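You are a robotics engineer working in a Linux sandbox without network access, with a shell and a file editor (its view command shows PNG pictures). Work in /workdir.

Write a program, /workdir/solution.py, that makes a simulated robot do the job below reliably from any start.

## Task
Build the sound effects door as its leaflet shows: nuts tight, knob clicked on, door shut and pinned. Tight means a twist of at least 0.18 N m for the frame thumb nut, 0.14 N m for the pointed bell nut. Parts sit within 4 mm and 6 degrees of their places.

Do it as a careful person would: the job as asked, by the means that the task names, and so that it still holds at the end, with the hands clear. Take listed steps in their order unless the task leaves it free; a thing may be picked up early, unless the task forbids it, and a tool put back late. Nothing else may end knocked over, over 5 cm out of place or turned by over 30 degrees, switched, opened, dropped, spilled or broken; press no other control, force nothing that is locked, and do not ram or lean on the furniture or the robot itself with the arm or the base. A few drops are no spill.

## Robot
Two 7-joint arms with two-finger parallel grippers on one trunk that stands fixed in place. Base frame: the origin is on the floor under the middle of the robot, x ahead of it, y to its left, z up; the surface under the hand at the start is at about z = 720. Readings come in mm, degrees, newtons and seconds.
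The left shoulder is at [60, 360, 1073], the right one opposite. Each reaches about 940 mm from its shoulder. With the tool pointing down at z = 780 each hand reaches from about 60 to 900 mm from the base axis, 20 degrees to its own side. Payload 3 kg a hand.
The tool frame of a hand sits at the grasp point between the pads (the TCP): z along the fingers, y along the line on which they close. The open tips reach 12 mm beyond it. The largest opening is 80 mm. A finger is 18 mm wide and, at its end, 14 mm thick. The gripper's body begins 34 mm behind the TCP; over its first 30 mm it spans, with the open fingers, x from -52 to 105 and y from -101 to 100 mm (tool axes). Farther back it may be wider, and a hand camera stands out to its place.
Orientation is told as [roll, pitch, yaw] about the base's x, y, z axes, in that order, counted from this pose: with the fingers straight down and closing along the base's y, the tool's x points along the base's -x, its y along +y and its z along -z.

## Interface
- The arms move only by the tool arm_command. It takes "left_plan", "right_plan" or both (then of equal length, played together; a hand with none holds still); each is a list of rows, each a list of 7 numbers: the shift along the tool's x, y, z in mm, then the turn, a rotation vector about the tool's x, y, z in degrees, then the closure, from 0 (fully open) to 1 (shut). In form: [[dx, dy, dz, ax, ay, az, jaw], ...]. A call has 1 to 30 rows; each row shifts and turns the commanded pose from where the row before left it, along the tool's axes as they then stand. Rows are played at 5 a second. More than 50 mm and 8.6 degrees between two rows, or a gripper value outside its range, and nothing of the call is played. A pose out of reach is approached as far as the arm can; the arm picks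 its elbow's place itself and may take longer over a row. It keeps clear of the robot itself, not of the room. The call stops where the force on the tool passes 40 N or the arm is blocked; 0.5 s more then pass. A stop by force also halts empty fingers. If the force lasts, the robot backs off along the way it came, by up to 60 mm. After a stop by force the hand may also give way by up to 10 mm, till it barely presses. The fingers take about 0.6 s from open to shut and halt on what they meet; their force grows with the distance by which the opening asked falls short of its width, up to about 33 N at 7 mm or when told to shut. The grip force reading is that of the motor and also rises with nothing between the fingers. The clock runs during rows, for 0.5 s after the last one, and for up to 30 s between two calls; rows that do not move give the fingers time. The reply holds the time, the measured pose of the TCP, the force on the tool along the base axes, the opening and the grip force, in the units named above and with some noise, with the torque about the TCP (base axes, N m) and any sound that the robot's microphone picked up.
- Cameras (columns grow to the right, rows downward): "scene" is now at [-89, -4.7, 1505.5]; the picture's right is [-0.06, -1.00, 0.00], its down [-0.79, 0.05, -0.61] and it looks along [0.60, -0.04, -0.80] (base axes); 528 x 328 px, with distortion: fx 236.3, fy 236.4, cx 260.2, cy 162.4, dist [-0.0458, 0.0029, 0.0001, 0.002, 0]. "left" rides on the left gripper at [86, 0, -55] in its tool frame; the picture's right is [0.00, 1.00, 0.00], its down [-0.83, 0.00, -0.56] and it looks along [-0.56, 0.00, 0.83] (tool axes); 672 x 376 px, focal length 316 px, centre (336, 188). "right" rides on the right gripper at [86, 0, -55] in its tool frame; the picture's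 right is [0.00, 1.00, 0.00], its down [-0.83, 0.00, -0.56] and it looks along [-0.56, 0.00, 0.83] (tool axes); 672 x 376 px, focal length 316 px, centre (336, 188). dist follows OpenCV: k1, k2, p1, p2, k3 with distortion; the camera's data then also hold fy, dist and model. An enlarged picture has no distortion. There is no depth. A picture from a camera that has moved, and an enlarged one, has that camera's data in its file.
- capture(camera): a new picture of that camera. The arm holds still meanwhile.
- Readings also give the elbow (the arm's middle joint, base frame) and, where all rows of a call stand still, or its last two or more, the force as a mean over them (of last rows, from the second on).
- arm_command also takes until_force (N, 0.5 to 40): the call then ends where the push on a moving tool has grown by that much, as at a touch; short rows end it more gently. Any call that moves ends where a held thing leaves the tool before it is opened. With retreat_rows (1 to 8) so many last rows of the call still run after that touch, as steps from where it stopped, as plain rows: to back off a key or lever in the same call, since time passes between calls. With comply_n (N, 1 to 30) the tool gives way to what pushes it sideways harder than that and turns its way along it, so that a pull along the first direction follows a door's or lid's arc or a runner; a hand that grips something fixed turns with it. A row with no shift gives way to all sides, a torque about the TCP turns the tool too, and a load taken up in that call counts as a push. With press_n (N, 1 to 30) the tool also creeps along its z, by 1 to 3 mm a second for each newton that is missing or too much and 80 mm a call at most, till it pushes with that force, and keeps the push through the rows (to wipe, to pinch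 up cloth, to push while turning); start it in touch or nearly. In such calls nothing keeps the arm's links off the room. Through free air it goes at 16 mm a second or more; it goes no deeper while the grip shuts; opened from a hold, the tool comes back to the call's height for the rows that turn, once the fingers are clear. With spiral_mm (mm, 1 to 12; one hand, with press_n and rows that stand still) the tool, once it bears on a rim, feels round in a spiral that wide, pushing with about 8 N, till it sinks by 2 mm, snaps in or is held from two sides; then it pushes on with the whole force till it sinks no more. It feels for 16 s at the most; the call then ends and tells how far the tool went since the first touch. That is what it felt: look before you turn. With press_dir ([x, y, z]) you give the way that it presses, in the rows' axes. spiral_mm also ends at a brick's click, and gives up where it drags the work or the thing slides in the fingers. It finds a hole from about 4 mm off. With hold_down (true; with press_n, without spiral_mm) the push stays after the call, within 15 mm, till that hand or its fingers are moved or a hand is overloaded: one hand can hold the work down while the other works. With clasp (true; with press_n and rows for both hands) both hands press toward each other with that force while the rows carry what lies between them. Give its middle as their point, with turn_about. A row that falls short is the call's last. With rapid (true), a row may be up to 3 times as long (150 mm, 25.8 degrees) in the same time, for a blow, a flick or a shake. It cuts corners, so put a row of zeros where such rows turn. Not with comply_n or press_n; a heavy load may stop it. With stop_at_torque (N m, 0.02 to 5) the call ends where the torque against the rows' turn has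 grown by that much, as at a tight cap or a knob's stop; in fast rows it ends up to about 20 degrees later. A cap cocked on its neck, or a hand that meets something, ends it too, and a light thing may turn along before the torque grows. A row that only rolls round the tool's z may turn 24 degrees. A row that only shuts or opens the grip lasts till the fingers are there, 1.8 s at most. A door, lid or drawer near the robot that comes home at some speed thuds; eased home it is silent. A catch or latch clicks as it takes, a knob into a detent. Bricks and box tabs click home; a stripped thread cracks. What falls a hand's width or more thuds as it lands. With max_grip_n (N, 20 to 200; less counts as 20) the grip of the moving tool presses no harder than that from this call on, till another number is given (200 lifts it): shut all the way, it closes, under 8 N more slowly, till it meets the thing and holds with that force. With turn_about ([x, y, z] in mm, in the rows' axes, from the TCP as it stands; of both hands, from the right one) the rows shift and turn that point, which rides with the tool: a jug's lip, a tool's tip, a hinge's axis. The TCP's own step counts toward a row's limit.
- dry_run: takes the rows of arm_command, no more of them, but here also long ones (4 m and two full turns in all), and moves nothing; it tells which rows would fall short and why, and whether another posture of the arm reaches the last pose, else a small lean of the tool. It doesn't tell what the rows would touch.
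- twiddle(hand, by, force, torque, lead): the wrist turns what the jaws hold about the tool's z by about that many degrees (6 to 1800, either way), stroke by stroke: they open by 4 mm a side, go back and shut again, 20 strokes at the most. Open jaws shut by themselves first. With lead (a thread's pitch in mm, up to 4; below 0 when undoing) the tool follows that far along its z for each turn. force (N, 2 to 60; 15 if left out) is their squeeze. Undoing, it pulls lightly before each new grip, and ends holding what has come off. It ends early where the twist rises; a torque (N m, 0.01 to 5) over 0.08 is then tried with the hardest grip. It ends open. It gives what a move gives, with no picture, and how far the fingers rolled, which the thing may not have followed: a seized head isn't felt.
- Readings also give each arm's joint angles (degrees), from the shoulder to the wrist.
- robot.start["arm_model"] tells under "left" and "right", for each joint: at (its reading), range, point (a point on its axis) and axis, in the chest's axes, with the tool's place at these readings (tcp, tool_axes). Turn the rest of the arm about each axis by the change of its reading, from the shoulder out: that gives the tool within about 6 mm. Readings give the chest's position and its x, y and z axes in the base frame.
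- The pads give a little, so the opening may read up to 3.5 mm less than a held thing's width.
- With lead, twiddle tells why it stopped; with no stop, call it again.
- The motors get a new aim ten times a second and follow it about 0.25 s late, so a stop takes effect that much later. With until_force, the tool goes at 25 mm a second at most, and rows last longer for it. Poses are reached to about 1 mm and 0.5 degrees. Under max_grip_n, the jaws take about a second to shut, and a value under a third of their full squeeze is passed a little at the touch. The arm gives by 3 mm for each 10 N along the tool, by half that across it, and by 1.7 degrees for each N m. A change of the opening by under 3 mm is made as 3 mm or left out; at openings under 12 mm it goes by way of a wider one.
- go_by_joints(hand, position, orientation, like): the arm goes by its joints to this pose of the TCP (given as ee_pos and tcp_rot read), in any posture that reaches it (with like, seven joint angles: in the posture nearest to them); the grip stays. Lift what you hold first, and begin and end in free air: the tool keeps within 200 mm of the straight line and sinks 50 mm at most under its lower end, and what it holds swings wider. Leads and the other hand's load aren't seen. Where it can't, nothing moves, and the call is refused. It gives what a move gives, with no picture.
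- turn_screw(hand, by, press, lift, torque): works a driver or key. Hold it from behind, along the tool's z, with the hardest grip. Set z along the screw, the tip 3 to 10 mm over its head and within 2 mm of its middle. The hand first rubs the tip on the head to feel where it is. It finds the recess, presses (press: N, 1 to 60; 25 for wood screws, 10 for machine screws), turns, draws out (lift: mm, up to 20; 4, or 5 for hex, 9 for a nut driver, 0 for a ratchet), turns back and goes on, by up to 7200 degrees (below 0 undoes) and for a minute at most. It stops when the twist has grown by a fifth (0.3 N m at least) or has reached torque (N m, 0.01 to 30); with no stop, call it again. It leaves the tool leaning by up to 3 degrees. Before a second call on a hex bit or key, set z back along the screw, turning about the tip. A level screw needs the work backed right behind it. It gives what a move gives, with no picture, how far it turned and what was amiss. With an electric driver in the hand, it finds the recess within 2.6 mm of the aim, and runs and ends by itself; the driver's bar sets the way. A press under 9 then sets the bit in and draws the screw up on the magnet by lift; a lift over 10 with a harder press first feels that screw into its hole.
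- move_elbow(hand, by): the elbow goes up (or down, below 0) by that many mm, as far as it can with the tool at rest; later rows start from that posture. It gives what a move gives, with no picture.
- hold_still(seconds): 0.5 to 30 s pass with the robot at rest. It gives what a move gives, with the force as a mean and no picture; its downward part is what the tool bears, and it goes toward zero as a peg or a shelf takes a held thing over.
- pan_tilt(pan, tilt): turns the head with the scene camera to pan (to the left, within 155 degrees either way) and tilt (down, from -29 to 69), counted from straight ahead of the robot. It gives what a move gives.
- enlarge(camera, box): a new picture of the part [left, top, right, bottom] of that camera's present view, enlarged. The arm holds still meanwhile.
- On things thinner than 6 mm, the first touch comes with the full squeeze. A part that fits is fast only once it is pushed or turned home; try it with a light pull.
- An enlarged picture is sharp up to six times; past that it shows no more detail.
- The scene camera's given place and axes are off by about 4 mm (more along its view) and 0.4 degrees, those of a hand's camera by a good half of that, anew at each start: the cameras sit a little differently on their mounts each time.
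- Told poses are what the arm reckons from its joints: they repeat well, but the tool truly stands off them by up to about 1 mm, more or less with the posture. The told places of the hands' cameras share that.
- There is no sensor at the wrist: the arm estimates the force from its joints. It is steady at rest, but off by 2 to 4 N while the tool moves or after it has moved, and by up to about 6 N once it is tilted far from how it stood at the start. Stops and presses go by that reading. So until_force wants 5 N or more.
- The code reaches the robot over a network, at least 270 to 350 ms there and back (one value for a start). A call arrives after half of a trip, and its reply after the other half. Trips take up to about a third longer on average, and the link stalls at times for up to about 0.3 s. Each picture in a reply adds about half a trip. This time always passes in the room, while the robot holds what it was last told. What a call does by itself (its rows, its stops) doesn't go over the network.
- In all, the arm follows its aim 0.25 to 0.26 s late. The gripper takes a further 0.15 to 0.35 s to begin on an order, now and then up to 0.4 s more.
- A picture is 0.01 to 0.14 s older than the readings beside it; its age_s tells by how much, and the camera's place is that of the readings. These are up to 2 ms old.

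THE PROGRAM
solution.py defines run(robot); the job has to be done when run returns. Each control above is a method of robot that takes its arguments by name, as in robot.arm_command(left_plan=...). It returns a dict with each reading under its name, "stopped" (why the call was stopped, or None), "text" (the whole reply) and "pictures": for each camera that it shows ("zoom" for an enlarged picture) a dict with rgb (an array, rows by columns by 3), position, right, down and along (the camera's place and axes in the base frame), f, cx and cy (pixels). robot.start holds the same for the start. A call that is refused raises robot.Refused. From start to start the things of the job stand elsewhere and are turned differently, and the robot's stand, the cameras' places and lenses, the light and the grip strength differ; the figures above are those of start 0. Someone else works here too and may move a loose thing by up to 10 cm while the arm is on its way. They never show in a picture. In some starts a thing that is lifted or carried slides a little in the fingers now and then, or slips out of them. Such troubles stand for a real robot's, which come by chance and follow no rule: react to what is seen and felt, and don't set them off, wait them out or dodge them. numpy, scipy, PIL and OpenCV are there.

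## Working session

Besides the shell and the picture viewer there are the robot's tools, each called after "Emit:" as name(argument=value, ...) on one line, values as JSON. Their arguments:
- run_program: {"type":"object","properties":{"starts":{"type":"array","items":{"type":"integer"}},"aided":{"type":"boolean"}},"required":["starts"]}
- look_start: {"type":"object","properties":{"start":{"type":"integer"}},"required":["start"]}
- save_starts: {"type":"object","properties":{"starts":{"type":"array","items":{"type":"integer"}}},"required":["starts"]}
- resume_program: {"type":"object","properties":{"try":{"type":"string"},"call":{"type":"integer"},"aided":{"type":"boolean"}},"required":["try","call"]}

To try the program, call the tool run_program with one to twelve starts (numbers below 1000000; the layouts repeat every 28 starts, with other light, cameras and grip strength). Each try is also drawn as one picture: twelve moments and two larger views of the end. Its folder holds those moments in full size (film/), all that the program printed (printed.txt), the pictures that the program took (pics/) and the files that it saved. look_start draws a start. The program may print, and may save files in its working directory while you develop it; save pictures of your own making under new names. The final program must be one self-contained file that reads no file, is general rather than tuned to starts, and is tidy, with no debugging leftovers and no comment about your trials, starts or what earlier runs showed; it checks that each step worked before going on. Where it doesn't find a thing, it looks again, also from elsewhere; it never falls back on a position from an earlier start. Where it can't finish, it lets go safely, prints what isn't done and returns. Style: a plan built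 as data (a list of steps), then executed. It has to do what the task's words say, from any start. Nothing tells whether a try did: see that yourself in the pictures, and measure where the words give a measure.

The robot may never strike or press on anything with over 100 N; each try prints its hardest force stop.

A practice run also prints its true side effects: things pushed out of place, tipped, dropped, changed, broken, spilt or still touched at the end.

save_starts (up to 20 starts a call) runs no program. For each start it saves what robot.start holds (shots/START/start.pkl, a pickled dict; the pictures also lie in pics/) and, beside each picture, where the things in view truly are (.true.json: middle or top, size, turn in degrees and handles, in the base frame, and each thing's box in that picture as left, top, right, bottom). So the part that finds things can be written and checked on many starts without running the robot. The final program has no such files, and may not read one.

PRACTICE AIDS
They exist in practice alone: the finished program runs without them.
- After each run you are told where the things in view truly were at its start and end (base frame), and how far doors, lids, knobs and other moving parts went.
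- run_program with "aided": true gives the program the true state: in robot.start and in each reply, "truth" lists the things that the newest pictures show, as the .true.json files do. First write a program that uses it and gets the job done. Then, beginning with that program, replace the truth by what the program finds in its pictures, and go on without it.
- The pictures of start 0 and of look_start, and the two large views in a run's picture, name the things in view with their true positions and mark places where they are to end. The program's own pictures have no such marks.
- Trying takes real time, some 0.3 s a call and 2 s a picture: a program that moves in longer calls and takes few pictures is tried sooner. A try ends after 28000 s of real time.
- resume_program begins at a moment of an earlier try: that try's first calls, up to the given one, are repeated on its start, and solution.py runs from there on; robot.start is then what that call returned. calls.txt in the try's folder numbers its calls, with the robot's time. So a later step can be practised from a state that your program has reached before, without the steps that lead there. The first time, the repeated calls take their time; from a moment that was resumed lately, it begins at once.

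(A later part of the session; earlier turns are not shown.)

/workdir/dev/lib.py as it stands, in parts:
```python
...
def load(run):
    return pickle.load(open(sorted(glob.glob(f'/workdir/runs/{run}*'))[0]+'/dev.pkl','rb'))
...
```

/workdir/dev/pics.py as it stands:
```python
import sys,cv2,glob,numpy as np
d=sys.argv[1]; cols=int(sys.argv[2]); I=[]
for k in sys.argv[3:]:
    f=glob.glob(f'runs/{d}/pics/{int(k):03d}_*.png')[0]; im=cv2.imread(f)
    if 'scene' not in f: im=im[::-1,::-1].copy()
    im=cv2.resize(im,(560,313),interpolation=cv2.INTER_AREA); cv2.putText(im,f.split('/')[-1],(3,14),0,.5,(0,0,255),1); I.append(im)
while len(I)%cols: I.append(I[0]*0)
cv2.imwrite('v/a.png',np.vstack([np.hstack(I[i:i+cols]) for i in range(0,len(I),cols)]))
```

View /workdir/v/a.png

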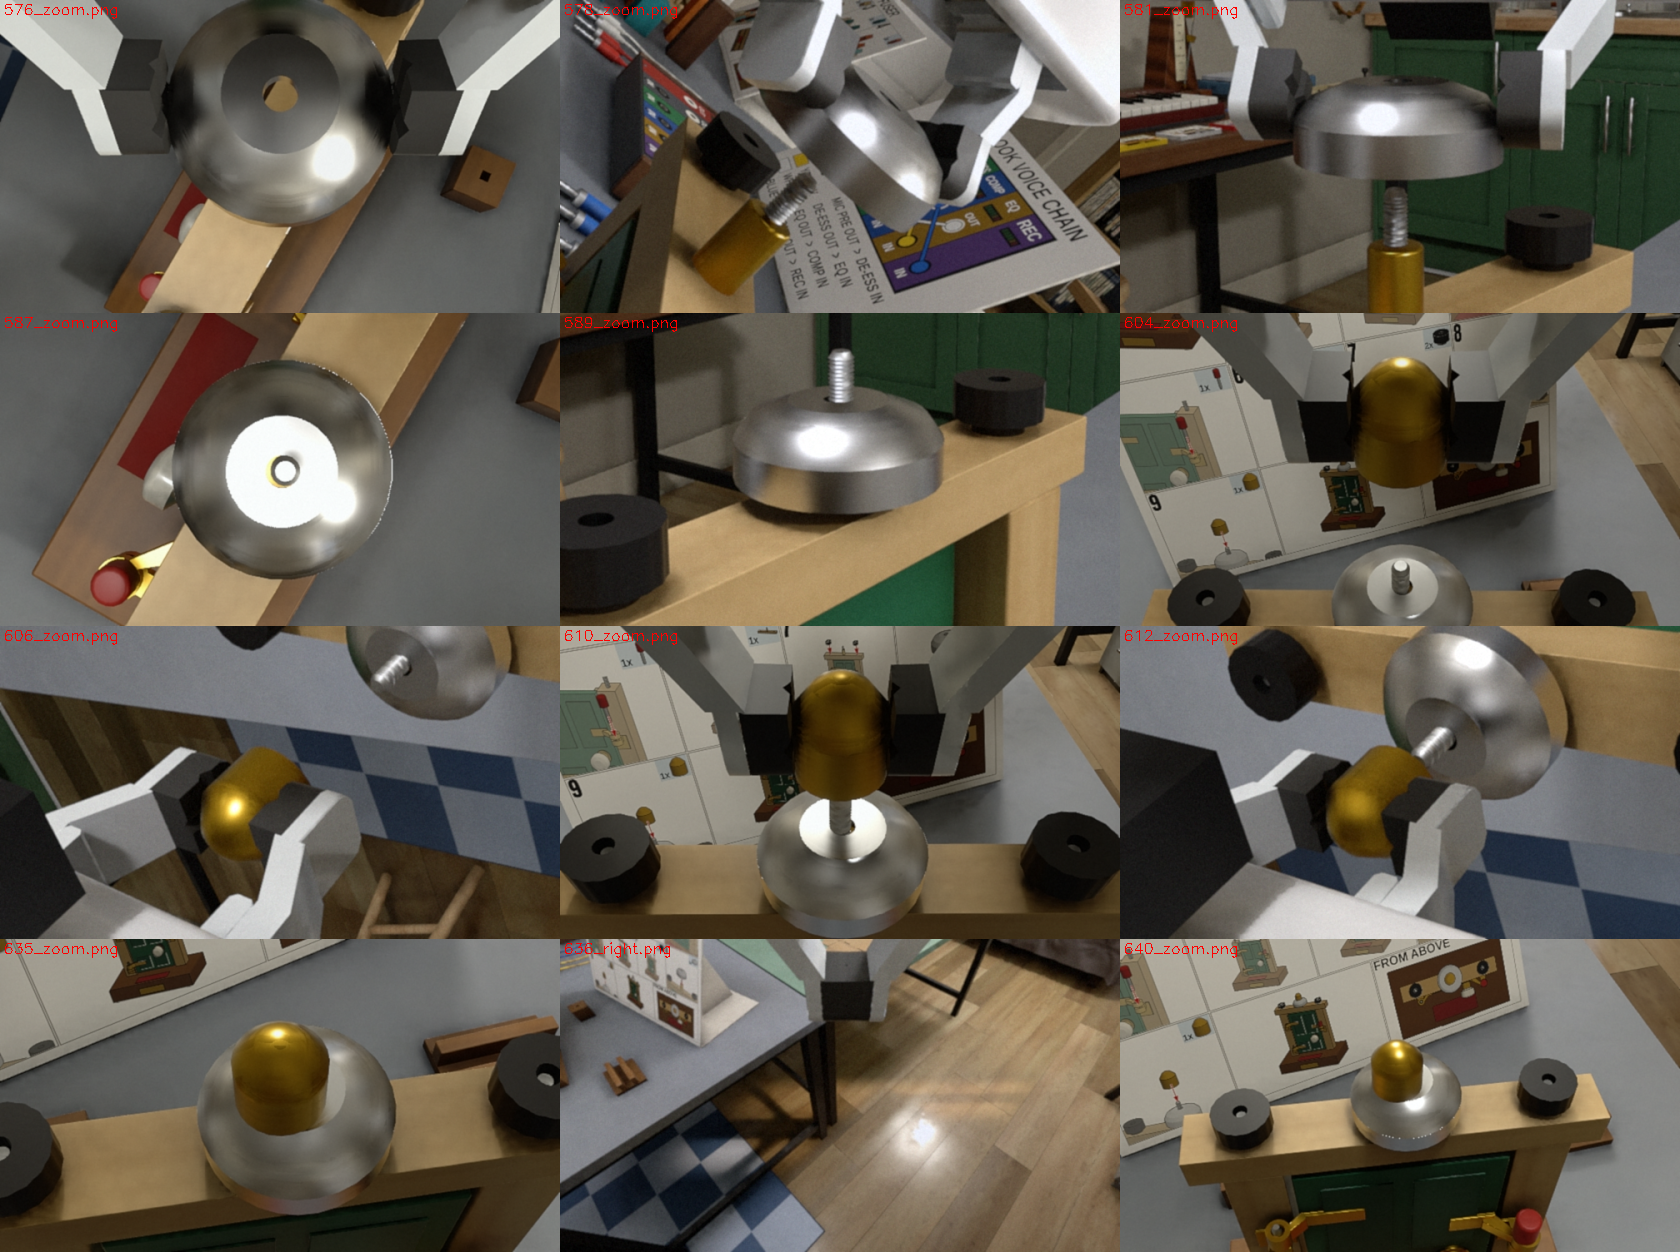

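```bash
cd /workdir && ls -d runs/*start175; for d in $(ls -d runs/*start175 | head -12); do echo "== $d $(wc -l < $d/solution.py)"; head -c 1500 $d/printed.txt; done; grep -n twiddle runs/040_start175/calls.txt | tail -8;  ls runs/040_start175/pics/*.png | tail -32 | xargs -n1 basename | tr '\n' ' '
```

```text
runs/040_start175
runs/041_start175
runs/042_start175
runs/043_start175
runs/044_start175
runs/045_start175
runs/046_start175
runs/047_start175
runs/048_start175
runs/049_start175
runs/053_start175
runs/054_start175
runs/055_start175
runs/056_start175
runs/057_start175
runs/063_start175
runs/064_start175
runs/065_start175
runs/072_start175
runs/073_start175
runs/074_start175
== runs/040_start175 2899
The door is built, shut and pinned.
== runs/041_start175 8
{'stopped': None, 'right_ee_pos': [621.6, 97.6, 982.1], 'right_tcp_rot': [0.2, 0.3, 50.1], 'right_ft_force': [-0.1, 0.4, 2.1], 'right_ft_torque': [-0.02, 0.16, 0.15], 'right_grip_width': 33.0, 'fingers rolled': 540.0, 'strokes': 5}
begin [('lintel', 51.0, [622.0, 97.0, 952.0]), ('bell dome', 177.0, [626.0, 100.0, 957.0]), ('pointed b', 45.0, [622.0, 97.0, 978.0])]
== runs/042_start175 8
{'stopped': 'the twist at the wrist rose to the torque asked for', 'right_ee_pos': [621.8, 97.3, 983.0], 'right_tcp_rot': [-0.2, -0.3, -68.9], 'right_ft_force': [1.9, 1.2, -0.2], 'right_ft_torque': [-0.07, 0.2, 0.02], 'right_grip_width': 33.7, 'fingers rolled': 83.0, 'strokes': 3}
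begin [('lintel', 51.0, [622.0, 97.0, 951.0]), ('bell dome', 177.0, [627.0, 100.0, 957.0]), ('pointed b', -68.0, [622.0, 97.0, 978.0])]
== runs/043_start175 10
{'stopped': None, 'right_ee_pos': [622.6, 98.0, 984.5], 'right_tcp_rot': [0.1, 0.4, 50.6], 'right_ft_force': [-0.7, -0.2, 1.5], 'right_ft_torque': [-0.04, 0.15, 0.07], 'right_grip_width': 33.0}
begin [('lintel', 51.0, [622.0, 97.0, 952.0]), ('bell dome', 177.0, [626.0, 100.0, 957.0]), ('pointed b', -133.0, [622.0, 97.0, 979.0])]
None 90.0 [622.0, 97.4, 984.4] [-0.6, 0.3, 0.2]
   [('lintel', 51.0, [622.0, 97.0, 952.0]), ('bell dome', 177.0, [626.0, 100.0, 957.0]), ('pointed b', 138.0, [622.0, 97.0, 979.0])]
None 90.0 [622.1, 96.5, 984.1] [-0.8, 0.6, 0.8]
   [('lintel', 51.0, [622.0, 97.0, 952.0]), ('bell dome', 177.0, [627.0, 100.0, 957.0]), ('pointed b', 48.0, [622.0, 97.0, 979.0])]
None 90.0 [622.3, 97.0, 983.6] [-0.4, 0.7, 1.7]
   [('lintel', 51.0, [622.0, 97.0, 951.0]), ('bell dome', 177.0, [627.0, 100.0, 957.0]), ('pointed b', -42.0, [622.0, 97.0, 979.0])]
None 90.0 [622.6, 96.2, 983.9] [1.5, -0.5, 2.0]
   [('lintel', 51.0, [622.0, 97.0, 951.0]), ('bell dome', 177.0, [627.0, 100.0, 957.0]), ('pointed b', -132.0, [622.0, 97.0, 978.0])]
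None 90.0 [622.1, 97.0, 984.1] [0.2, 0.7, 1.4]
   [('lintel', 51.0, [622.0, 97.0, 952.0]), ('bell dome', 177.0, [627.0, 99.0, 957.0]), ('pointed b', 138.0, [622.0, 97.0, 978.0])]
None 90.0 [622.0, 96.8, 983.7] [0.5, 0.6, 0.5]
   [('lintel', 51.0, [622.0, 96.0, 952.0]), ('bell dome', 177.0, [627.0, 99.0, 957.0]), ('pointed b', 47.0, [622.0, 96.0, 978.0])]
== runs/044_start175 10
{'stopped': None, 'right_ee_pos': [621.8, 97.0, 989.3], 'right_tcp_rot': [-0.2, 0.1, 51.4], 'right_ft_force': [0.7, -0.6, 0.7], 'right_ft_torque': [-0.05, 0.19, 0.01], 'right_grip_width': 31.0}
begin [('lintel', 51.0, [622.0, 97.0, 952.0]), ('bell dome', -172.0, [623.0, 97.0, 957.0]), ('pointed b', 47.0, [622.0, 97.0, 984.0])]
None 540.0 [622.4, 97.4, 987.9] [-1.0, -2.9, 0.0]
   [('lintel', 51.0, [622.0, 97.0, 952.0]), ('bell dome', -172.0, [623.0, 97.0, 957.0]), ('pointed b', -135.0, [622.0, 97.0, 982.0])]
None 540.0 [622.0, 97.2, 986.2] [0.9, -1.5, 1.1]
   [('lintel', 51.0, [622.0, 97.0, 952.0]), ('bell dome', -172.0, [623.0, 97.0, 957.0]), ('pointed b', 48.0, [622.0, 97.0, 981.0])]
None 540.0 [621.6, 97.2, 984.6] [-0.2, -0.3, 0.9]
   [('lintel', 51.0, [622.0, 97.0, 952.0]), ('bell dome', -172.0, [623.0, 97.0, 957.0]), ('pointed b', -130.0, [622.0, 97.0, 979.0])]
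== runs/045_start175 6
{'stopped': None, 'right_ee_pos': [622.0, 96.8, 986.2], 'right_tcp_rot': [-0.3, 0.5, 50.8], 'right_ft_force': [0.1, -1.2, 2.2], 'right_ft_torque': [0.15, 0.04, -0.04], 'right_grip_width': 34.0, 'fingers rolled': 540.0, 'strokes': 5}
[('lintel', 51.0, [622.0, 97.0, 952.0]), ('bell dome', -172.0, [623.0, 97.0, 957.0]), ('pointed b', 47.0, [622.0, 97.0, 981.0])]
== runs/046_start175 6
{'stopped': None, 'right_ee_pos': [621.4, 97.7, 984.4], 'right_tcp_rot': [0.1, 0.4, 50.6], 'right_ft_force': [-0.6, 0.3, 0.3], 'right_ft_torque': [-0.03, 0.13, -0.08], 'right_grip_width': 33.0, 'fingers rolled': 540.0, 'strokes': 5}
[('lintel', 51.0, [622.0, 97.0, 952.0]), ('bell dome', 177.0, [626.0, 100.0, 957.0]), ('pointed b', -133.0, [622.0, 97.0, 979.0])]
== runs/047_start175 8
{'stopped': None, 'right_ee_pos': [622.0, 98.1, 986.2], 'right_tcp_rot': [-0.3, 0.5, 50.8], 'right_ft_force': [1.5, -1.3, 1.8], 'right_ft_torque': [0.08, 0.19, -0.01], 'right_grip_width': 34.0}
None 540.0 [621.4, 98.1, 984.5] [-0.6, 0.3, 0.3]
   [('lintel', 51.0, [622.0, 97.0, 952.0], 0), ('bell dome', 177.0, [626.0, 100.0, 957.0], 1), ('pointed b', -133.0, [622.0, 97.0, 979.0], 0)]
== runs/048_start175 8
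None 3 [621.3, 98.0, 985.9] [0.0, 0.5, 36.8] [-0.4, -0.2, 3.2] 6.2
   [('bell dome', -172.0, [622.0, 98.0, 957.0], 0), ('pointed b', -88.0, [621.0, 97.0, 981.0], 0)]
None 3 [620.9, 96.7, 985.4] [-0.4, 0.6, 22.7] [-0.8, 1.0, -0.1] 19.7
   [('bell dome', -172.0, [623.0, 97.0, 957.0], 0), ('pointed b', 137.0, [622.0, 97.0, 980.0], 0)]
None 3 [621.8, 96.6, 984.8] [-0.5, 0.5, 8.6] [0.0, -0.2, 0.0] 33.0
   [('bell dome', -172.0, [623.0, 97.0, 957.0], 0), ('pointed b', 2.0, [622.0, 97.0, 980.0], 0)]
None 2 [622.1, 96.9, 984.6] [-0.2, 0.3, -5.7] [0.6, -0.8, -0.4] 46.4
   [('bell dome', -172.0, [623.0, 97.0, 957.0], 0), ('pointed b', -132.0, [622.0, 97.0, 979.0], 0)]
== runs/049_start175 9
None 5 [621.4, 98.1, 984.5] [0.1, 0.4, 50.6] [-0.6, 0.3, 0.3] [29.0, 37.4, 13.9, 77.9, -9.2, 66.2, -6.7]
   [('bell dome', 177.0, [626.0, 100.0, 957.0], 1), ('pointed b', -133.0, [622.0, 97.0, 979.0], 0)]
[29.6, 37.3, 13.2, 77.7, -9.1, 66.4, -6.9]
== runs/053_start175 18
begin [('door plin', -129.0, [610.0, 106.0, 740.0], 0), ('bell dome', 177.0, [627.0, 100.0, 957.0], 1), ('pointed b', -71.0, [622.0, 97.0, 978.0], 0)]
    None [622.0, 97.0, 983.3] [0.1, -0.1, 108.3] [0.1, -1.5, 0.0] 67.7 0.2
    None [622.0, 97.0, 983.3] [0.1, -0.1, 108.3] [0.1, -1.6, 0.0] 67.7 0.1
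    None [622.1, 97.6, 963.6] [0.1, -0.1, 108.3] [-1.3, 0.3, 2.0] 67.7 0.0
    None [622.3, 97.9, 963.8] [0.0, -0.1, 108.3] [2.1, 1.6, 1.4] 58.1 0.9
 w58 [('door plin', -129.0, [610.0, 106.0, 740.0], 0), ('bell dome', 177.0, [626.0, 100.0, 957.0], 1), ('pointed b', -71.0, [622.0, 97.0, 978.0], 0)]
    None [623.1, 97.4, 963.9] [-0.1, -0.2, 108.4] [3.1, 3.4, 1.9] 55.8 1.6
 w55 [('door plin', -129.0, [610.0, 106.0, 740.0], 0), ('bell dome', 177.0, [625.0, 100.0, 957.0], 2), ('pointed b', -71.0, [621.0, 97.0, 978.0], 0)]
    None [623.3, 98.2, 963.9] [-0.3, -0.2, 108.4] [6.3, 2.8, 0.1] 53.1 3.5
 w52 [('door plin', -129.0, [610.0, 106.0, 740.0], 0), ('bell dome', 177.0, [624.0, 100.0, 957.0], 2), ('pointed b', -71.0, [620.0, 98.0, 978.0], 1)]
    None [623.8, 97.9, 964.6] [-0.1, 0.0, 108.4] [6.7, 2.7, 0.9] 50.2 3.9
 w49 [('door plin', -129.0, [610.0, 106.0, 740.0], 0), ('bell dome', 177.0, [624.0, 100.0, 958.0], 2), ('pointed b', -71.0, [619.0, 97.0, 978.0], 1)]
    None [623.9, 97.4, 964.8] [-0.2, -0.3, 108.2] [5.3, 1.2, 1.3] 48.8 26.4
 w0 [('door plin', -129.0, [610.0, 105.0, 740.0], 0), ('bell dome', 177.0, [623.0, 99.0, 958.0], 2), ('pointed b', -72.0, [618.0, 96.0, 979.0], 1)]
  == runs/054_start175 22
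begin [('door plin', -129.0, [610.0, 106.0, 740.0], 0), ('bell dome', 177.0, [627.0, 100.0, 957.0], 1), ('pointed b', -71.0, [622.0, 97.0, 978.0], 0)]
, tilt: [1.5, 48.1]
fingers rolled: -360.0
strokes: 5 None [622.3, 96.9, 984.4] [0.6, 0.0, 107.5] 32.7
undone [('door plin', -129.0, [610.0, 106.0, 740.0], 0), ('bell dome', 177.0, [627.0, 99.0, 957.0], 2), ('pointed b', -73.0, [622.0, 97.0, 979.0], 0)]
    None [622.3, 96.9, 984.4] [0.6, 0.0, 107.5] [2.5, -0.7, 0.3] 67.7 0.0
    None [622.3, 96.9, 984.4] [0.6, 0.0, 107.5] [2.5, -0.7, 0.2] 67.7 0.1
    None [622.1, 96.7, 962.5] [0.6, 0.0, 107.5] [-0.2, -1.8, 0.6] 67.7 0.0
    None [622.5, 97.0, 962.8] [0.5, 0.0, 107.5] [1.3, 0.3, 1.1] 58.1 0.7
 w58 [('door plin', -129.0, [610.0, 106.0, 740.0], 0), ('bell dome', 177.0, [626.0, 100.0, 957.0], 2), ('pointed b', -73.0, [621.0, 97.0, 979.0], 0)]
    None [622.9, 97.4, 962.9] [0.3, -0.1, 107.6] [2.8, 1.9, 2.5] 56.1 2.3
 w55 [('door plin', -129.0, [610.0, 106.0, 740.0], 0), ('bell dome', 177.0, [625.0, 100.0, 957.0], 2), ('pointed b', -73.0, [621.0, 97.0, 979.0], 0)]
    None [623.7, 97.4, 963.2] [0.6, -0.3, 107.6] [4.2, 2.5, 0.7] 52.8 2.9
 w52 [('door plin', -129.0, [610.0, 106.0, 740.0], 0), ('bell dome', 177.0, [624.0, 100.0, 957.0], 2), ('pointed b', -73.0, [620.0, 98.0, 979.0], 1)]
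    None [624.0, 97.2, 963.6] [0.4, 0.1, 107.5] [5.6, 1.5, 2.5] 50.2 4.0
 w49 [('door plin', -129.0, [610.0, 105.0, 740.0], 0), ('bell dome', 177.0, [624.0, 100.0, 957.0], 2), ('pointed b', -73.0, [619431:431 1335.6 s twiddle
433:433 1349.5 s twiddle
507:507 1553.6 s twiddle
509:509 1594.2 s twiddle
511:511 1634.6 s twiddle
513:513 1677.4 s twiddle
515:515 1694.6 s twiddle
517:517 1717.2 s twiddlels: cannot access 'runs/040_start175/pics/*.png': No such file or directory
basename: missing operand
Try 'basename --help' for more information.
```

```bash
cd /workdir && for d in runs/040* runs/066* runs/068* runs/075*; do python3 - "$d" <<'E'
import sys
L=[l.split() for l in open(sys.argv[1]+'/calls.txt')]
t=[(int(l[0]),float(l[1])-float(p[1])) for p,l in zip(L,L[1:]) if l[3]=='twiddle']
g=[t[-1]] if t else []
for a in t[-2::-1]:
    if g[0][0]-a[0]>3: break
    g.insert(0,a)
print(sys.argv[1],[round(x) for _,x in g])
E
done
```

```text
runs/040_start164 []
runs/040_start165 [31, 39, 40, 52, 13]
runs/040_start166 [31, 41, 40, 41, 22, 13]
runs/040_start167 [31, 39, 39, 41, 22, 13]
runs/040_start168 [31, 39, 39, 41, 22, 13]
runs/040_start169 []
runs/040_start170 [30, 37, 37, 41, 14, 22]
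runs/040_start171 [30, 39, 39, 42, 22, 13]
runs/040_start172 [31, 38, 39, 50, 13]
runs/040_start173 [31, 39, 38, 42, 22, 12]
runs/040_start174 [32, 39, 40, 40, 24, 12]
runs/040_start175 [39, 40, 39, 42, 16, 22]
runs/066_start176 []
runs/066_start177 [41, 42, 41, 42, 14, 13]
runs/066_start178 [40, 39, 39, 42, 13, 13]
runs/066_start179 [31, 40, 40, 41, 22, 13]
runs/066_start180 [30, 38, 38, 41, 23, 13]
runs/066_start181 [39, 39, 39, 42, 13, 13]
runs/066_start182 [31, 39, 38, 41, 22, 13]
runs/066_start183 [32, 40, 40, 41, 13, 13]
runs/066_start184 [39, 31, 48, 32, 22, 13]
runs/066_start185 [40, 40, 40, 42, 13, 13]
runs/066_start186 [31, 39, 39, 41, 22, 13]
runs/066_start187 [39, 39, 40, 50, 13]
runs/068_start188 [39, 39, 39, 42, 13, 13]
runs/068_start189 [31, 39, 39, 50, 12]
runs/068_start190 []
runs/068_start191 [31, 40, 40, 50, 13]
runs/068_start192 [31, 40, 39, 41, 23, 13]
runs/068_start193 [31, 40, 40, 50, 12]
runs/068_start194 [31, 49, 41, 50, 12]
runs/068_start195 [30, 39, 39, 41, 22, 13]
runs/068_start196 [32, 40, 40, 41, 22, 13]
runs/068_start197 [30, 39, 39, 41, 22, 14]
runs/068_start204 [40, 40, 40, 42, 13, 13]
runs/068_start205 [39, 39, 39, 42, 13, 13]
runs/075_start198 [31, 39, 38, 40, 22, 13]
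runs/075_start199 [31, 39, 39, 41, 13, 22]
runs/075_start200 [31, 39, 38, 50, 13]
runs/075_start201 [32, 49, 41, 32, 22, 13]
runs/075_start202 [30, 38, 38, 40, 22, 13]
runs/075_start203 [39, 39, 39, 42, 13, 13]
runs/075_start206 [39, 40, 40, 42, 13, 12]
runs/075_start207 [39, 39, 40, 50, 14]
runs/075_start208 [30, 39, 38, 50, 13]
runs/075_start209 [39, 40, 40, 42, 14, 13]
runs/075_start210 [30, 38, 38, 40, 22, 13]
runs/075_start218 [40, 40, 40, 50, 13]
```

```bash
cd /workdir && for n in 049 055 056 057 063 064 065; do d=runs/${n}_start175; echo "== $d $(wc -l < $d/solution.py) first call $(grep -n '' $d/calls.txt | wc -l)"; [ $(wc -l < $d/solution.py) -lt 60 ] && cat $d/solution.py | cut -c1-260; tail -c 1300 $d/printed.txt; done
```

```text
== runs/049_start175 9 first call 514
import numpy as np
def run(robot):
    def yaw(tag):
        r=robot.capture(camera='scene')
        print(tag,[(t['name'][:9],t['yaw'],t['centre'],t.get('tilt')) for t in r['truth'] if 'bell' in t['name']])
    for by in (540,):
        r=robot.twiddle(hand='right',by=by,lead=1.0,torque=1.4*0.14); print(r['stopped'],r.get('strokes'),r['right_ee_pos'],r['right_tcp_rot'],r['right_ft_force'],r['right_joint angles']); yaw('  ')
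    r=robot.capture(camera='right'); r=robot.enlarge(camera='right',box=[236,150,436,262])
    print(robot.start['right_joint angles'])
None 5 [621.4, 98.1, 984.5] [0.1, 0.4, 50.6] [-0.6, 0.3, 0.3] [29.0, 37.4, 13.9, 77.9, -9.2, 66.2, -6.7]
   [('bell dome', 177.0, [626.0, 100.0, 957.0], 1), ('pointed b', -133.0, [622.0, 97.0, 979.0], 0)]
[29.6, 37.3, 13.2, 77.7, -9.1, 66.4, -6.9]
== runs/055_start175 15 first call 690
import numpy as np
FORCE=15; OFF=2.0; N=60
def run(robot):
    def st():
        r=robot.capture(camera='scene'); T={t['name']:t for t in r['truth']}
        return np.subtract(T['bell dome']['centre'],T['pointed bell nut']['centre'])[:2],T['bell dome']['yaw'],np.array(T['pointed bell nut']['centre'])
    rng=np.random.default_rng(1); r=robot.start; out=[]
    for i in range(N):
        d,y,c=st(); out.append(f'{d[0]:.0f},{d[1]:.0f}/{y:.0f}')
        if np.hypot(*d)>3: print('POP at',i); break
        a=np.radians(r['right_tcp_rot'][2]); ex=-np.array([np.cos(a),np.sin(a)]); ey=np.array([-np.sin(a),np.cos(a)])
        m=c[:2]-np.array(r['right_ee_pos'][:2])+ey*OFF*(-1)**i
        robot.arm_command(right_plan=[[float(m@ex),float(m@ey),0,0,0,0,1-33/80]])
        r=robot.twiddle(hand='right',by=12,force=FORCE,torque=.196); out[-1]+=f"s{r['strokes']:.0f}"
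    print(*out, r['clock']-robot.start['clock'])
1,0/-172s1 1,0/-172s1 1,0/-172s1 0,1/-172s1 1,1/-172s1 1,0/-172s1 1,0/-172s1 1,0/-172s1 0,0/-172s1 0,-1/-172s1 0,-1/-172s1 1,0/-172s1 0,0/-172s1 0,0/-172s1 0,0/-172s1 0,0/-172s1 0,0/-172s1 0,0/-172s1 0,0/-172s1 0,0/-172s1 0,0/-172s1 0,0/-172s1 0,0/-172s1 0,0/-172s1 0,0/-172s1 0,0/-172s1 0,-1/-172s1 0,-1/-172s1 0,-1/-172s1 0,0/-172s1 0,-1/-172s1 0,0/-172s1 0,-1/-172s1 0,0/-172s1 -1,-1/-172s1 0,-1/-172s1 0,-1/-172s1 0,0/-172s1 0,-1/-172s1 0,0/-172s1 0,0/-172s1 0,-1/-172s1 0,-1/-172s1 0,-1/-172s1 0,-1/-172s1 0,-1/-172s1 0,-1/-172s1 0,-1/-172s1 -1,-1/-172s1 0,-1/-172s1 0,-1/-172s1 0,-1/-172s1 0,-1/-172s1 0,-1/-172s1 0,-1/-172s1 0,-1/-172s1 0,-1/-172s1 0,0/-172s1 0,-1/-172s1 0,-1/-172s1 503.9999999999998
== runs/056_start175 8 first call 512
import numpy as np
def run(robot):
    def yaw(tag):
        r=robot.capture(camera='scene')
        print(tag,[(t['name'][:9],t['yaw'],t['centre'],t.get('tilt')) for t in r['truth'] if 'bell' in t['name']])
    for by in (360,):
        r=robot.twiddle(hand='right',by=by,lead=1.0,torque=1.4*0.14); print(r['clock'],r['stopped'],r.get('strokes'),r['right_ee_pos'],r['right_tcp_rot'],r['right_ft_force'],r['right_joint angles']); yaw('  ')
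    print(robot.start['right_joint angles'])
1623.9 None 4 [621.4, 97.8, 985.1] [0.1, 0.7, 50.7] [1.3, -0.7, 0.6] [29.1, 37.5, 13.7, 77.6, -9.1, 66.6, -6.9]
   [('bell dome', -172.0, [622.0, 98.0, 957.0], 0), ('pointed b', 47.0, [622.0, 97.0, 980.0], 0)]
[29.6, 37.3, 13.2, 77.7, -9.1, 66.4, -6.9]
== runs/057_start175 8 first call 512
import numpy as np
def run(robot):
    def yaw(tag):
        r=robot.capture(camera='scene')
        print(tag,[(t['name'][:9],t['yaw'],t['centre'],t.get('tilt')) for t in r['truth'] if 'bell' in t['name']])
    for by in (470,):
        r=robot.twiddle(hand='right',by=by,lead=1.0,torque=1.4*0.14); print(r['clock'],r['stopped'],r.get('strokes'),r['right_ee_pos'],r['right_tcp_rot'],r['right_ft_force'],r['right_joint angles']); yaw('  ')
    print(robot.start['right_joint angles'])
1625.1 None 4 [621.4, 97.8, 984.7] [-0.3, 0.2, -59.6] [1.7, -1.4, -1.0] [42.0, 36.5, -3.9, 78.4, 2.8, 65.5, 97.3]
   [('bell dome', -172.0, [622.0, 98.0, 957.0], 0), ('pointed b', -63.0, [622.0, 97.0, 980.0], 0)]
[29.6, 37.3, 13.2, 77.7, -9.1, 66.4, -6.9]
== runs/063_start175 7 first call 512
import numpy as np
def run(robot):
    s=robot.start
    def st(tag,q):
        r=robot.capture(camera='scene')
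        print(tag,[(t['name'][:9],t['yaw'],t['centre'],t.get('tilt')) for t in r['truth'] if 'bell' in t['name'] or 'plinth' in t['name']],q['right_ee_pos'],q['right_joint angles'][6],q.get('strokes'),q.get('heard'))
    st('480',robot.twiddle(hand='right',by=480,lead=1.0,force=15,torque=0.196))
480 [('door plin', -129.0, [610.0, 106.0, 740.0], 0), ('bell dome', 177.0, [626.0, 100.0, 957.0], 1), ('pointed b', -72.0, [621.0, 97.0, 980.0], 0)] [621.1, 98.0, 984.7] 106.7 4 None
== runs/064_start175 2923 first call 535
begin dome [622.0, 98.0, 957.0] -172.0 0 nut [621.0, 97.0, 980.0] plinth [610.0, 106.0, 740.0] 0 F [-0.4  1.2  0.1] w 33.0 0.2
right hand out of reach, approached as far as the arm can
there dome [622.0, 98.0, 957.0] -172.0 0 nut [621.0, 97.0, 980.0] plinth [610.0, 106.0, 740.0] 0 F [-0.2 -1.1  1.9] w 56.1 0.1
w46 dome [622.0, 98.0, 957.0] -172.0 0 nut [621.0, 97.0, 980.0] plinth [610.0, 106.0, 740.0] 0 F [ 0.2 -1.7  1.3] w 46.2 0.0
w43 dome [622.0, 98.0, 957.0] -172.0 0 nut [621.0, 97.0, 980.0] plinth [610.0, 106.0, 740.0] 0 F [ 0.2 -1.8  1.3] w 43.2 0.1
w40 dome [622.0, 98.0, 957.0] -172.0 0 nut [621.0, 97.0, 980.0] plinth [610.0, 106.0, 740.0] 0 F [ 0.2 -1.8  1.3] w 40.3 0.0
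w36 dome [622.0, 98.0, 957.0] -172.0 0 nut [622.0, 97.0, 980.0] plinth [610.0, 106.0, 740.0] 0 F [ 0.5 -2.3  3.5] w 36.3 0.5
w0 dome [626.0, 100.0, 959.0] -172.0 1 nut [625.0, 99.0, 981.0] plinth [610.0, 106.0, 741.0] 0 F [-5.9 -6.9  9. ] w 19.1 25.6
open dome [623.0, 97.0, 957.0] -172.0 0 nut [622.0, 96.0, 980.0] plinth [610.0, 106.0, 740.0] 0 F [-0.7  0.   2.9] w 55.4 0.1
== runs/065_start175 2933 first call 540
begin dome [626.0, 100.0, 957.0] 177.0 1 nut [621.0, 97.0, 980.0] plinth [610.0, 106.0, 740.0] 0 F [ 0.4 -1.6  1.3] w 33.0 0.2
left [0.04510725        inf]
right [inf inf]
None
there dome [627.0, 100.0, 957.0] 177.0 0 nut [622.0, 97.0, 980.0] plinth [610.0, 106.0, 740.0] 0 F [-0.3  1.5  1.8] w 56.1 0.1
w46 dome [628.0, 99.0, 957.0] 177.0 0 nut [624.0, 96.0, 980.0] plinth [610.0, 106.0, 740.0] 0 F [-3.7 -1.7  4.5] w 48.2 5.6
w43 dome [628.0, 99.0, 957.0] 177.0 0 nut [624.0, 97.0, 980.0] plinth [610.0, 106.0, 740.0] 0 F [-2.9 -1.3  4.4] w 47.5 12.6
w40 dome [629.0, 100.0, 957.0] 177.0 1 nut [625.0, 97.0, 980.0] plinth [610.0, 106.0, 740.0] 0 F [-3.  -0.9  5.6] w 46.9 24.6
w36 dome [629.0, 100.0, 958.0] 177.0 1 nut [625.0, 97.0, 980.0] plinth [610.0, 106.0, 740.0] 0 F [-2.7 -0.6  5.9] w 46.9 24.5
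w0 dome [629.0, 100.0, 958.0] 177.0 1 nut [625.0, 97.0, 980.0] plinth [610.0, 106.0, 740.0] 0 F [-2.7 -0.5  5.7] w 46.9 25.1
open dome [628.0, 99.0, 957.0] 177.0 1 nut [623.0, 96.0, 980.0] plinth [610.0, 106.0, 740.0] 0 F [-1.2 -0.4 -0.3] w 56.1 0.1
```

```bash
cd /workdir && ls runs/075_start203/pics/*.png | tail -8 | xargs -n1 basename | tr '\n' ' '; python3 dev/pics.py 075_start203 2 $(ls runs/075_start203/pics/*.png | tail -4 | xargs -n1 basename | cut -c1-3); python3 - <<'E'
L=[l.split() for l in open('/workdir/runs/075_start202/calls.txt')]
print(' '.join(f"{l[0]}{l[3][0]}:{float(l[1])-float(p[1]):.1f}" for p,l in zip(L,L[1:]) if 170<int(l[0])<260))
E
```

```text
546_zoom.png 547_left.png 548_zoom.png 570_right.png 571_zoom.png 572_left.png 575_right.png 576_zoom.png 171a:1.0 172a:1.9 173a:3.9 174c:0.3 175e:0.5 176e:0.5 177c:0.5 178e:0.5 179e:0.5 180a:6.2 181a:10.8 182a:1.0 183a:1.4 184a:5.3 185c:0.4 186e:0.5 187a:3.6 188a:2.2 189a:1.7 190a:3.1 191c:0.2 192e:0.6 193a:5.9 194a:5.9 195c:0.3 196e:0.5 197c:0.5 198e:0.4 199a:2.4 200a:2.3 201c:0.3 202e:0.5 203a:1.4 204c:0.3 205e:0.5 206a:4.4 207c:0.3 208e:0.5 209a:3.6 210a:7.0 211a:1.1 212a:2.4 213a:1.3 214a:2.0 215a:1.0 216a:1.1 217a:1.0 218a:1.0 219a:1.0 220a:1.1 221a:1.0 222a:1.1 223a:1.4 224a:2.4 225a:1.7 226a:3.9 227c:0.4 228e:0.5 229c:0.4 230e:0.6 231a:8.1 232a:1.5 233a:23.9 234a:3.7 235g:1.4 236g:1.5 237c:0.3 238e:0.5 239a:3.7 240a:2.2 241a:2.0 242a:3.2 243c:0.3 244e:0.5 245a:7.2 246a:2.5 247a:4.6 248c:0.4 249e:0.4 250c:0.5 251e:0.5 252a:2.6 253a:1.6 254c:0.3 255e:0.5 256c:0.5 257e:0.5 258a:2.8 259a:1.8
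```

View /workdir/v/a.png

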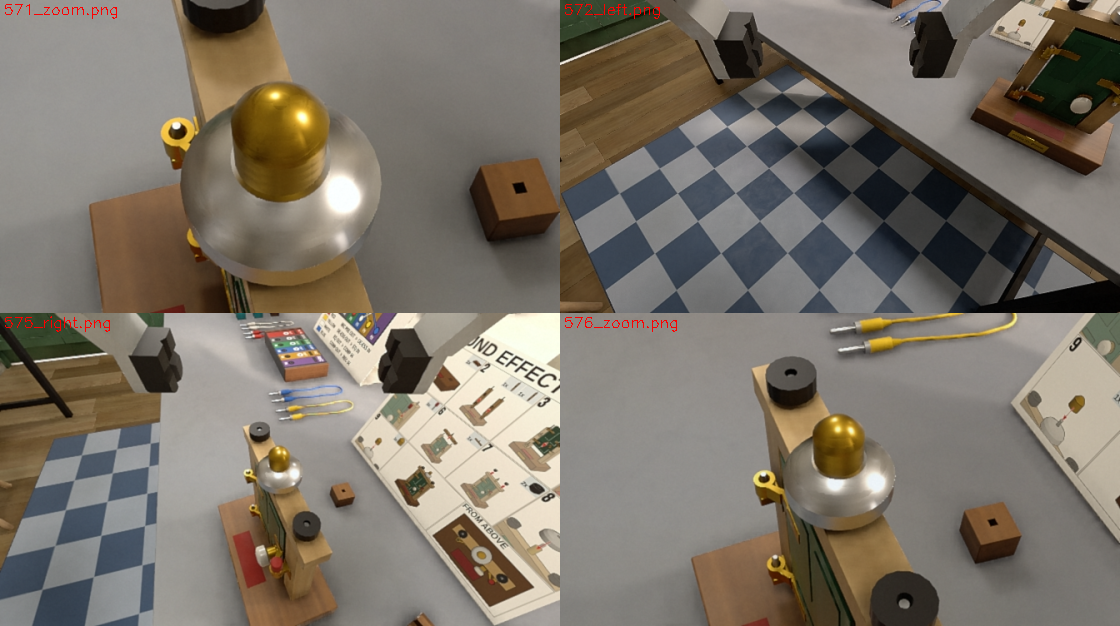

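```bash
cd /workdir && cat > dev/pincheck.py <<'E'
# python3 dev/pincheck.py RUN n x y : marks where a seated pin's head should be (true middle x, y, z=859) in picture n
import sys,json,glob,cv2,numpy as np
out=[]
run=sys.argv[1]; x,y=map(float,sys.argv[2:4])
for n in sys.argv[4:]:
    f=glob.glob(f'runs/{run}/pics/{int(n):03d}_*.png')[0]; J=json.load(open(f[:-4]+'.json')); im=cv2.imread(f)
    P=np.array([[x,y,859+z] for z in (21.5,-21.5)])-J['position']; R=np.array([J['right'],J['down'],J['along']]); L=P@R.T
    uv=L[:,:2]/L[:,2:]*J['f']+(J['cx'],J['cy']); c=uv.mean(0); k=6
    M=np.array([[k,0,280-k*c[0]],[0,k,280-k*c[1]]]); z=cv2.warpAffine(im,M,(560,560),flags=cv2.INTER_CUBIC)
    for u in uv: cv2.drawMarker(z,tuple(np.int32(M@[*u,1]).tolist()),(0,255,0),cv2.MARKER_CROSS,14,1)
    out.append(z[::-1,::-1])
cv2.imwrite('v/a.png',np.hstack(out))
E
python3 dev/pincheck.py 075_start203 558 63 575 $(ls runs/075_start203/pics/*_left.png runs/075_start203/pics/*_right.png | xargs -n1 basename | sort | awk -F_ '$1>300 && $1<330 {print $1}' | tail -2)
```

```text
(no output)
```

View /workdir/v/a.png

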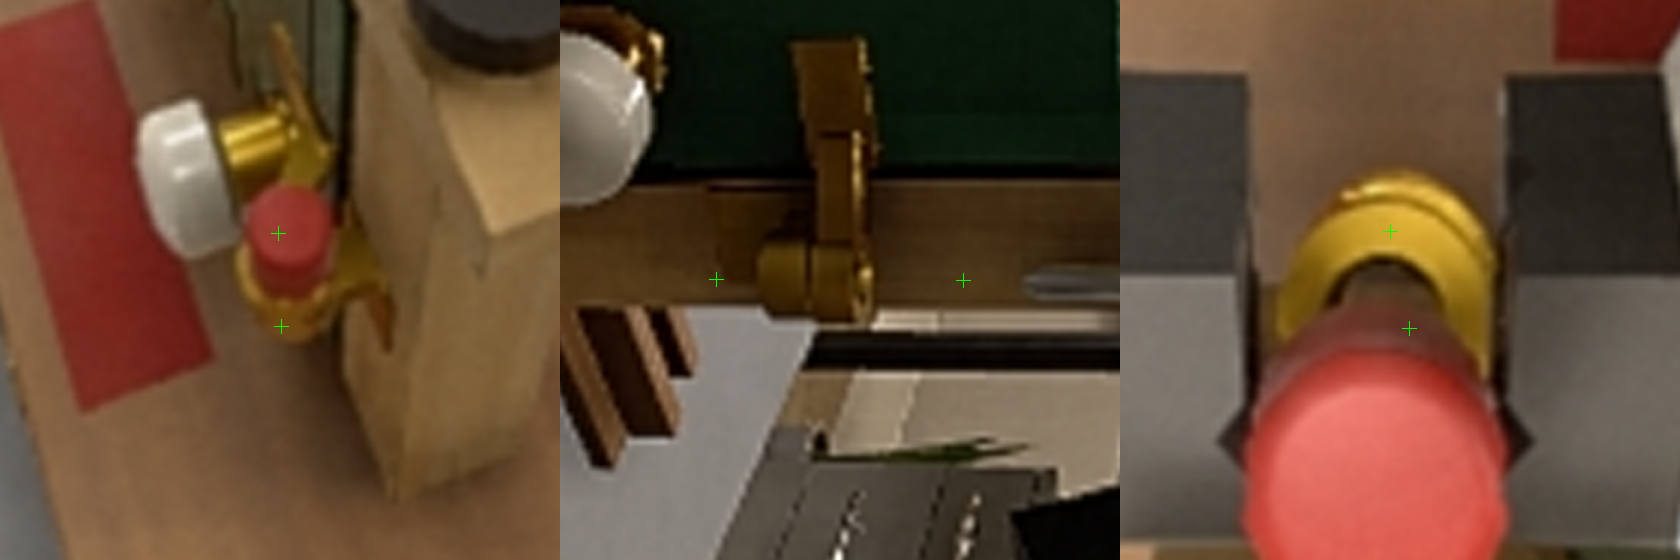

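```bash
cd /workdir && ls runs/075_start203/pics/*.png | xargs -n1 basename | awk -F_ '$1>326 && $1<352' | tr '\n' ' '; python3 dev/pincheck.py 075_start203 558 63 $(ls runs/075_start203/pics/*_left.png | xargs -n1 basename | sort | awk -F_ '$1>=330 && $1<350 {print $1}' | head -3)
```

```text
329_right.png 330_zoom.png 331_left.png 332_zoom.png 334_left.png 335_zoom.png 342_right.png 343_zoom.png 344_left.png 345_zoom.png 
```

View /workdir/v/a.png

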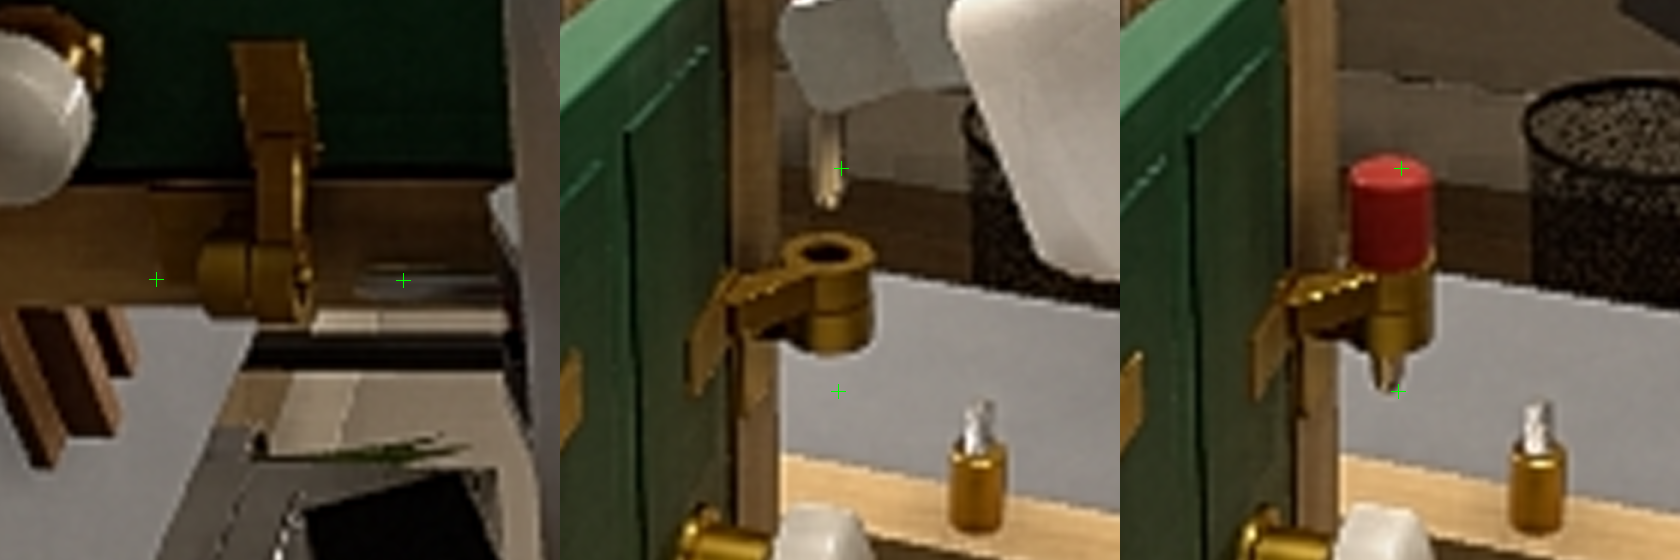

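```bash
cd /workdir && cat > dev/domeviews.py <<'E'
import sys,json,glob,cv2,numpy as np,re
I=[]
for d in sorted(glob.glob('runs/075*'))+sorted(glob.glob('runs/068*')):
    fs=sorted(glob.glob(d+'/pics/*_zoom.png'))
    if not fs: continue
    best=None
    # zooms looking down on the top of the frame with the dome on and no nut: the last one before the bell nut's pick-up
    cand=[]
    for f in fs[-75:]:
        J=json.load(open(f[:-4]+'.json')); cand.append((f,J))
    calls=[l.split() for l in open(d+'/calls.txt')]
    names=sorted(glob.glob(d+'/pics/*.png')); nums=[int(n.split('/')[-1][:3]) for n in names]
    gaps=[i for i in range(1,len(nums)) if nums[i]-nums[i-1]>=15]
    if not gaps: continue
    k=gaps[-1]
    z=[n for n in names[:k] if 'zoom' in n]
    hand=[n for n in z if json.load(open(n[:-4]+'.json'))['position'][0]>200]
    print(d,[n.split('/')[-1][:3] for n in hand[-10:]])
    im=cv2.imread(hand[-8]); h,w=im.shape[:2]
    im=im[h//2-150:h//2+150,w//2-150:w//2+150].copy(); cv2.putText(im,d[-3:]+' '+hand[-8].split('/')[-1][:3],(3,16),0,.6,(0,0,255),2); I.append(im)
while len(I)%6: I.append(I[0]*0)
cv2.imwrite('v/a.png',np.vstack([np.hstack(I[i:i+6]) for i in range(0,len(I),6)]))
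E
python3 dev/domeviews.py
```

```text
runs/075_start198 ['488', '490', '496', '498', '505', '512', '517', '519', '523', '525']
runs/075_start199 ['539', '542', '548', '550', '556', '562', '568', '570', '574', '576']
runs/075_start200 ['520', '522', '528', '530', '537', '543', '549', '551', '555', '557']
runs/075_start201 ['578', '581', '587', '589', '594', '600', '604', '606', '610', '612']
runs/075_start202 ['469', '472', '478', '480', '485', '491', '495', '498', '502', '505']
runs/075_start203 ['510', '514', '521', '523', '530', '536', '540', '542', '546', '548']
runs/075_start206 ['634', '643', '646', '652', '655', '662', '666', '668', '672', '674']
runs/075_start207 ['630', '635', '641', '643', '649', '655', '659', '661', '665', '668']
runs/075_start208 ['608', '614', '642', '648', '654', '660', '665', '667', '671', '675']
runs/075_start209 ['650', '652', '658', '660', '668', '674', '679', '681', '685', '688']
runs/075_start210 ['547', '549', '555', '557', '564', '570', '574', '576', '581', '584']
runs/075_start218 ['524', '526', '532', '534', '542', '548', '554', '556', '560', '562']
runs/068_start188 ['492', '494', '500', '503', '509', '515', '519', '521', '525', '527']
runs/068_start189 ['570', '573', '579', '581', '586', '592', '597', '599', '603', '605']
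runs/068_start190 ['342', '343', '345', '346', '354', '360', '364', '366', '370', '373']
runs/068_start191 ['532', '536', '543', '545', '550', '556', '560', '562', '566', '568']
runs/068_start192 ['606', '612', '618', '620', '625', '631', '635', '637', '641', '644']
runs/068_start193 ['515', '517', '523', '525', '530', '536', '540', '542', '546', '548']
runs/068_start194 ['646', '653', '659', '661', '667', '673', '678', '680', '684', '686']
runs/068_start195 ['538', '541', '547', '549', '555', '561', '565', '567', '571', '574']
runs/068_start196 ['492', '495', '502', '504', '509', '515', '519', '521', '525', '528']
runs/068_start197 ['618', '624', '654', '660', '665', '671', '675', '677', '681', '684']
runs/068_start204 ['567', '571', '577', '579', '586', '592', '598', '600', '604', '607']
runs/068_start205 ['484', '486', '493', '495', '500', '506', '510', '512', '516', '519']
```

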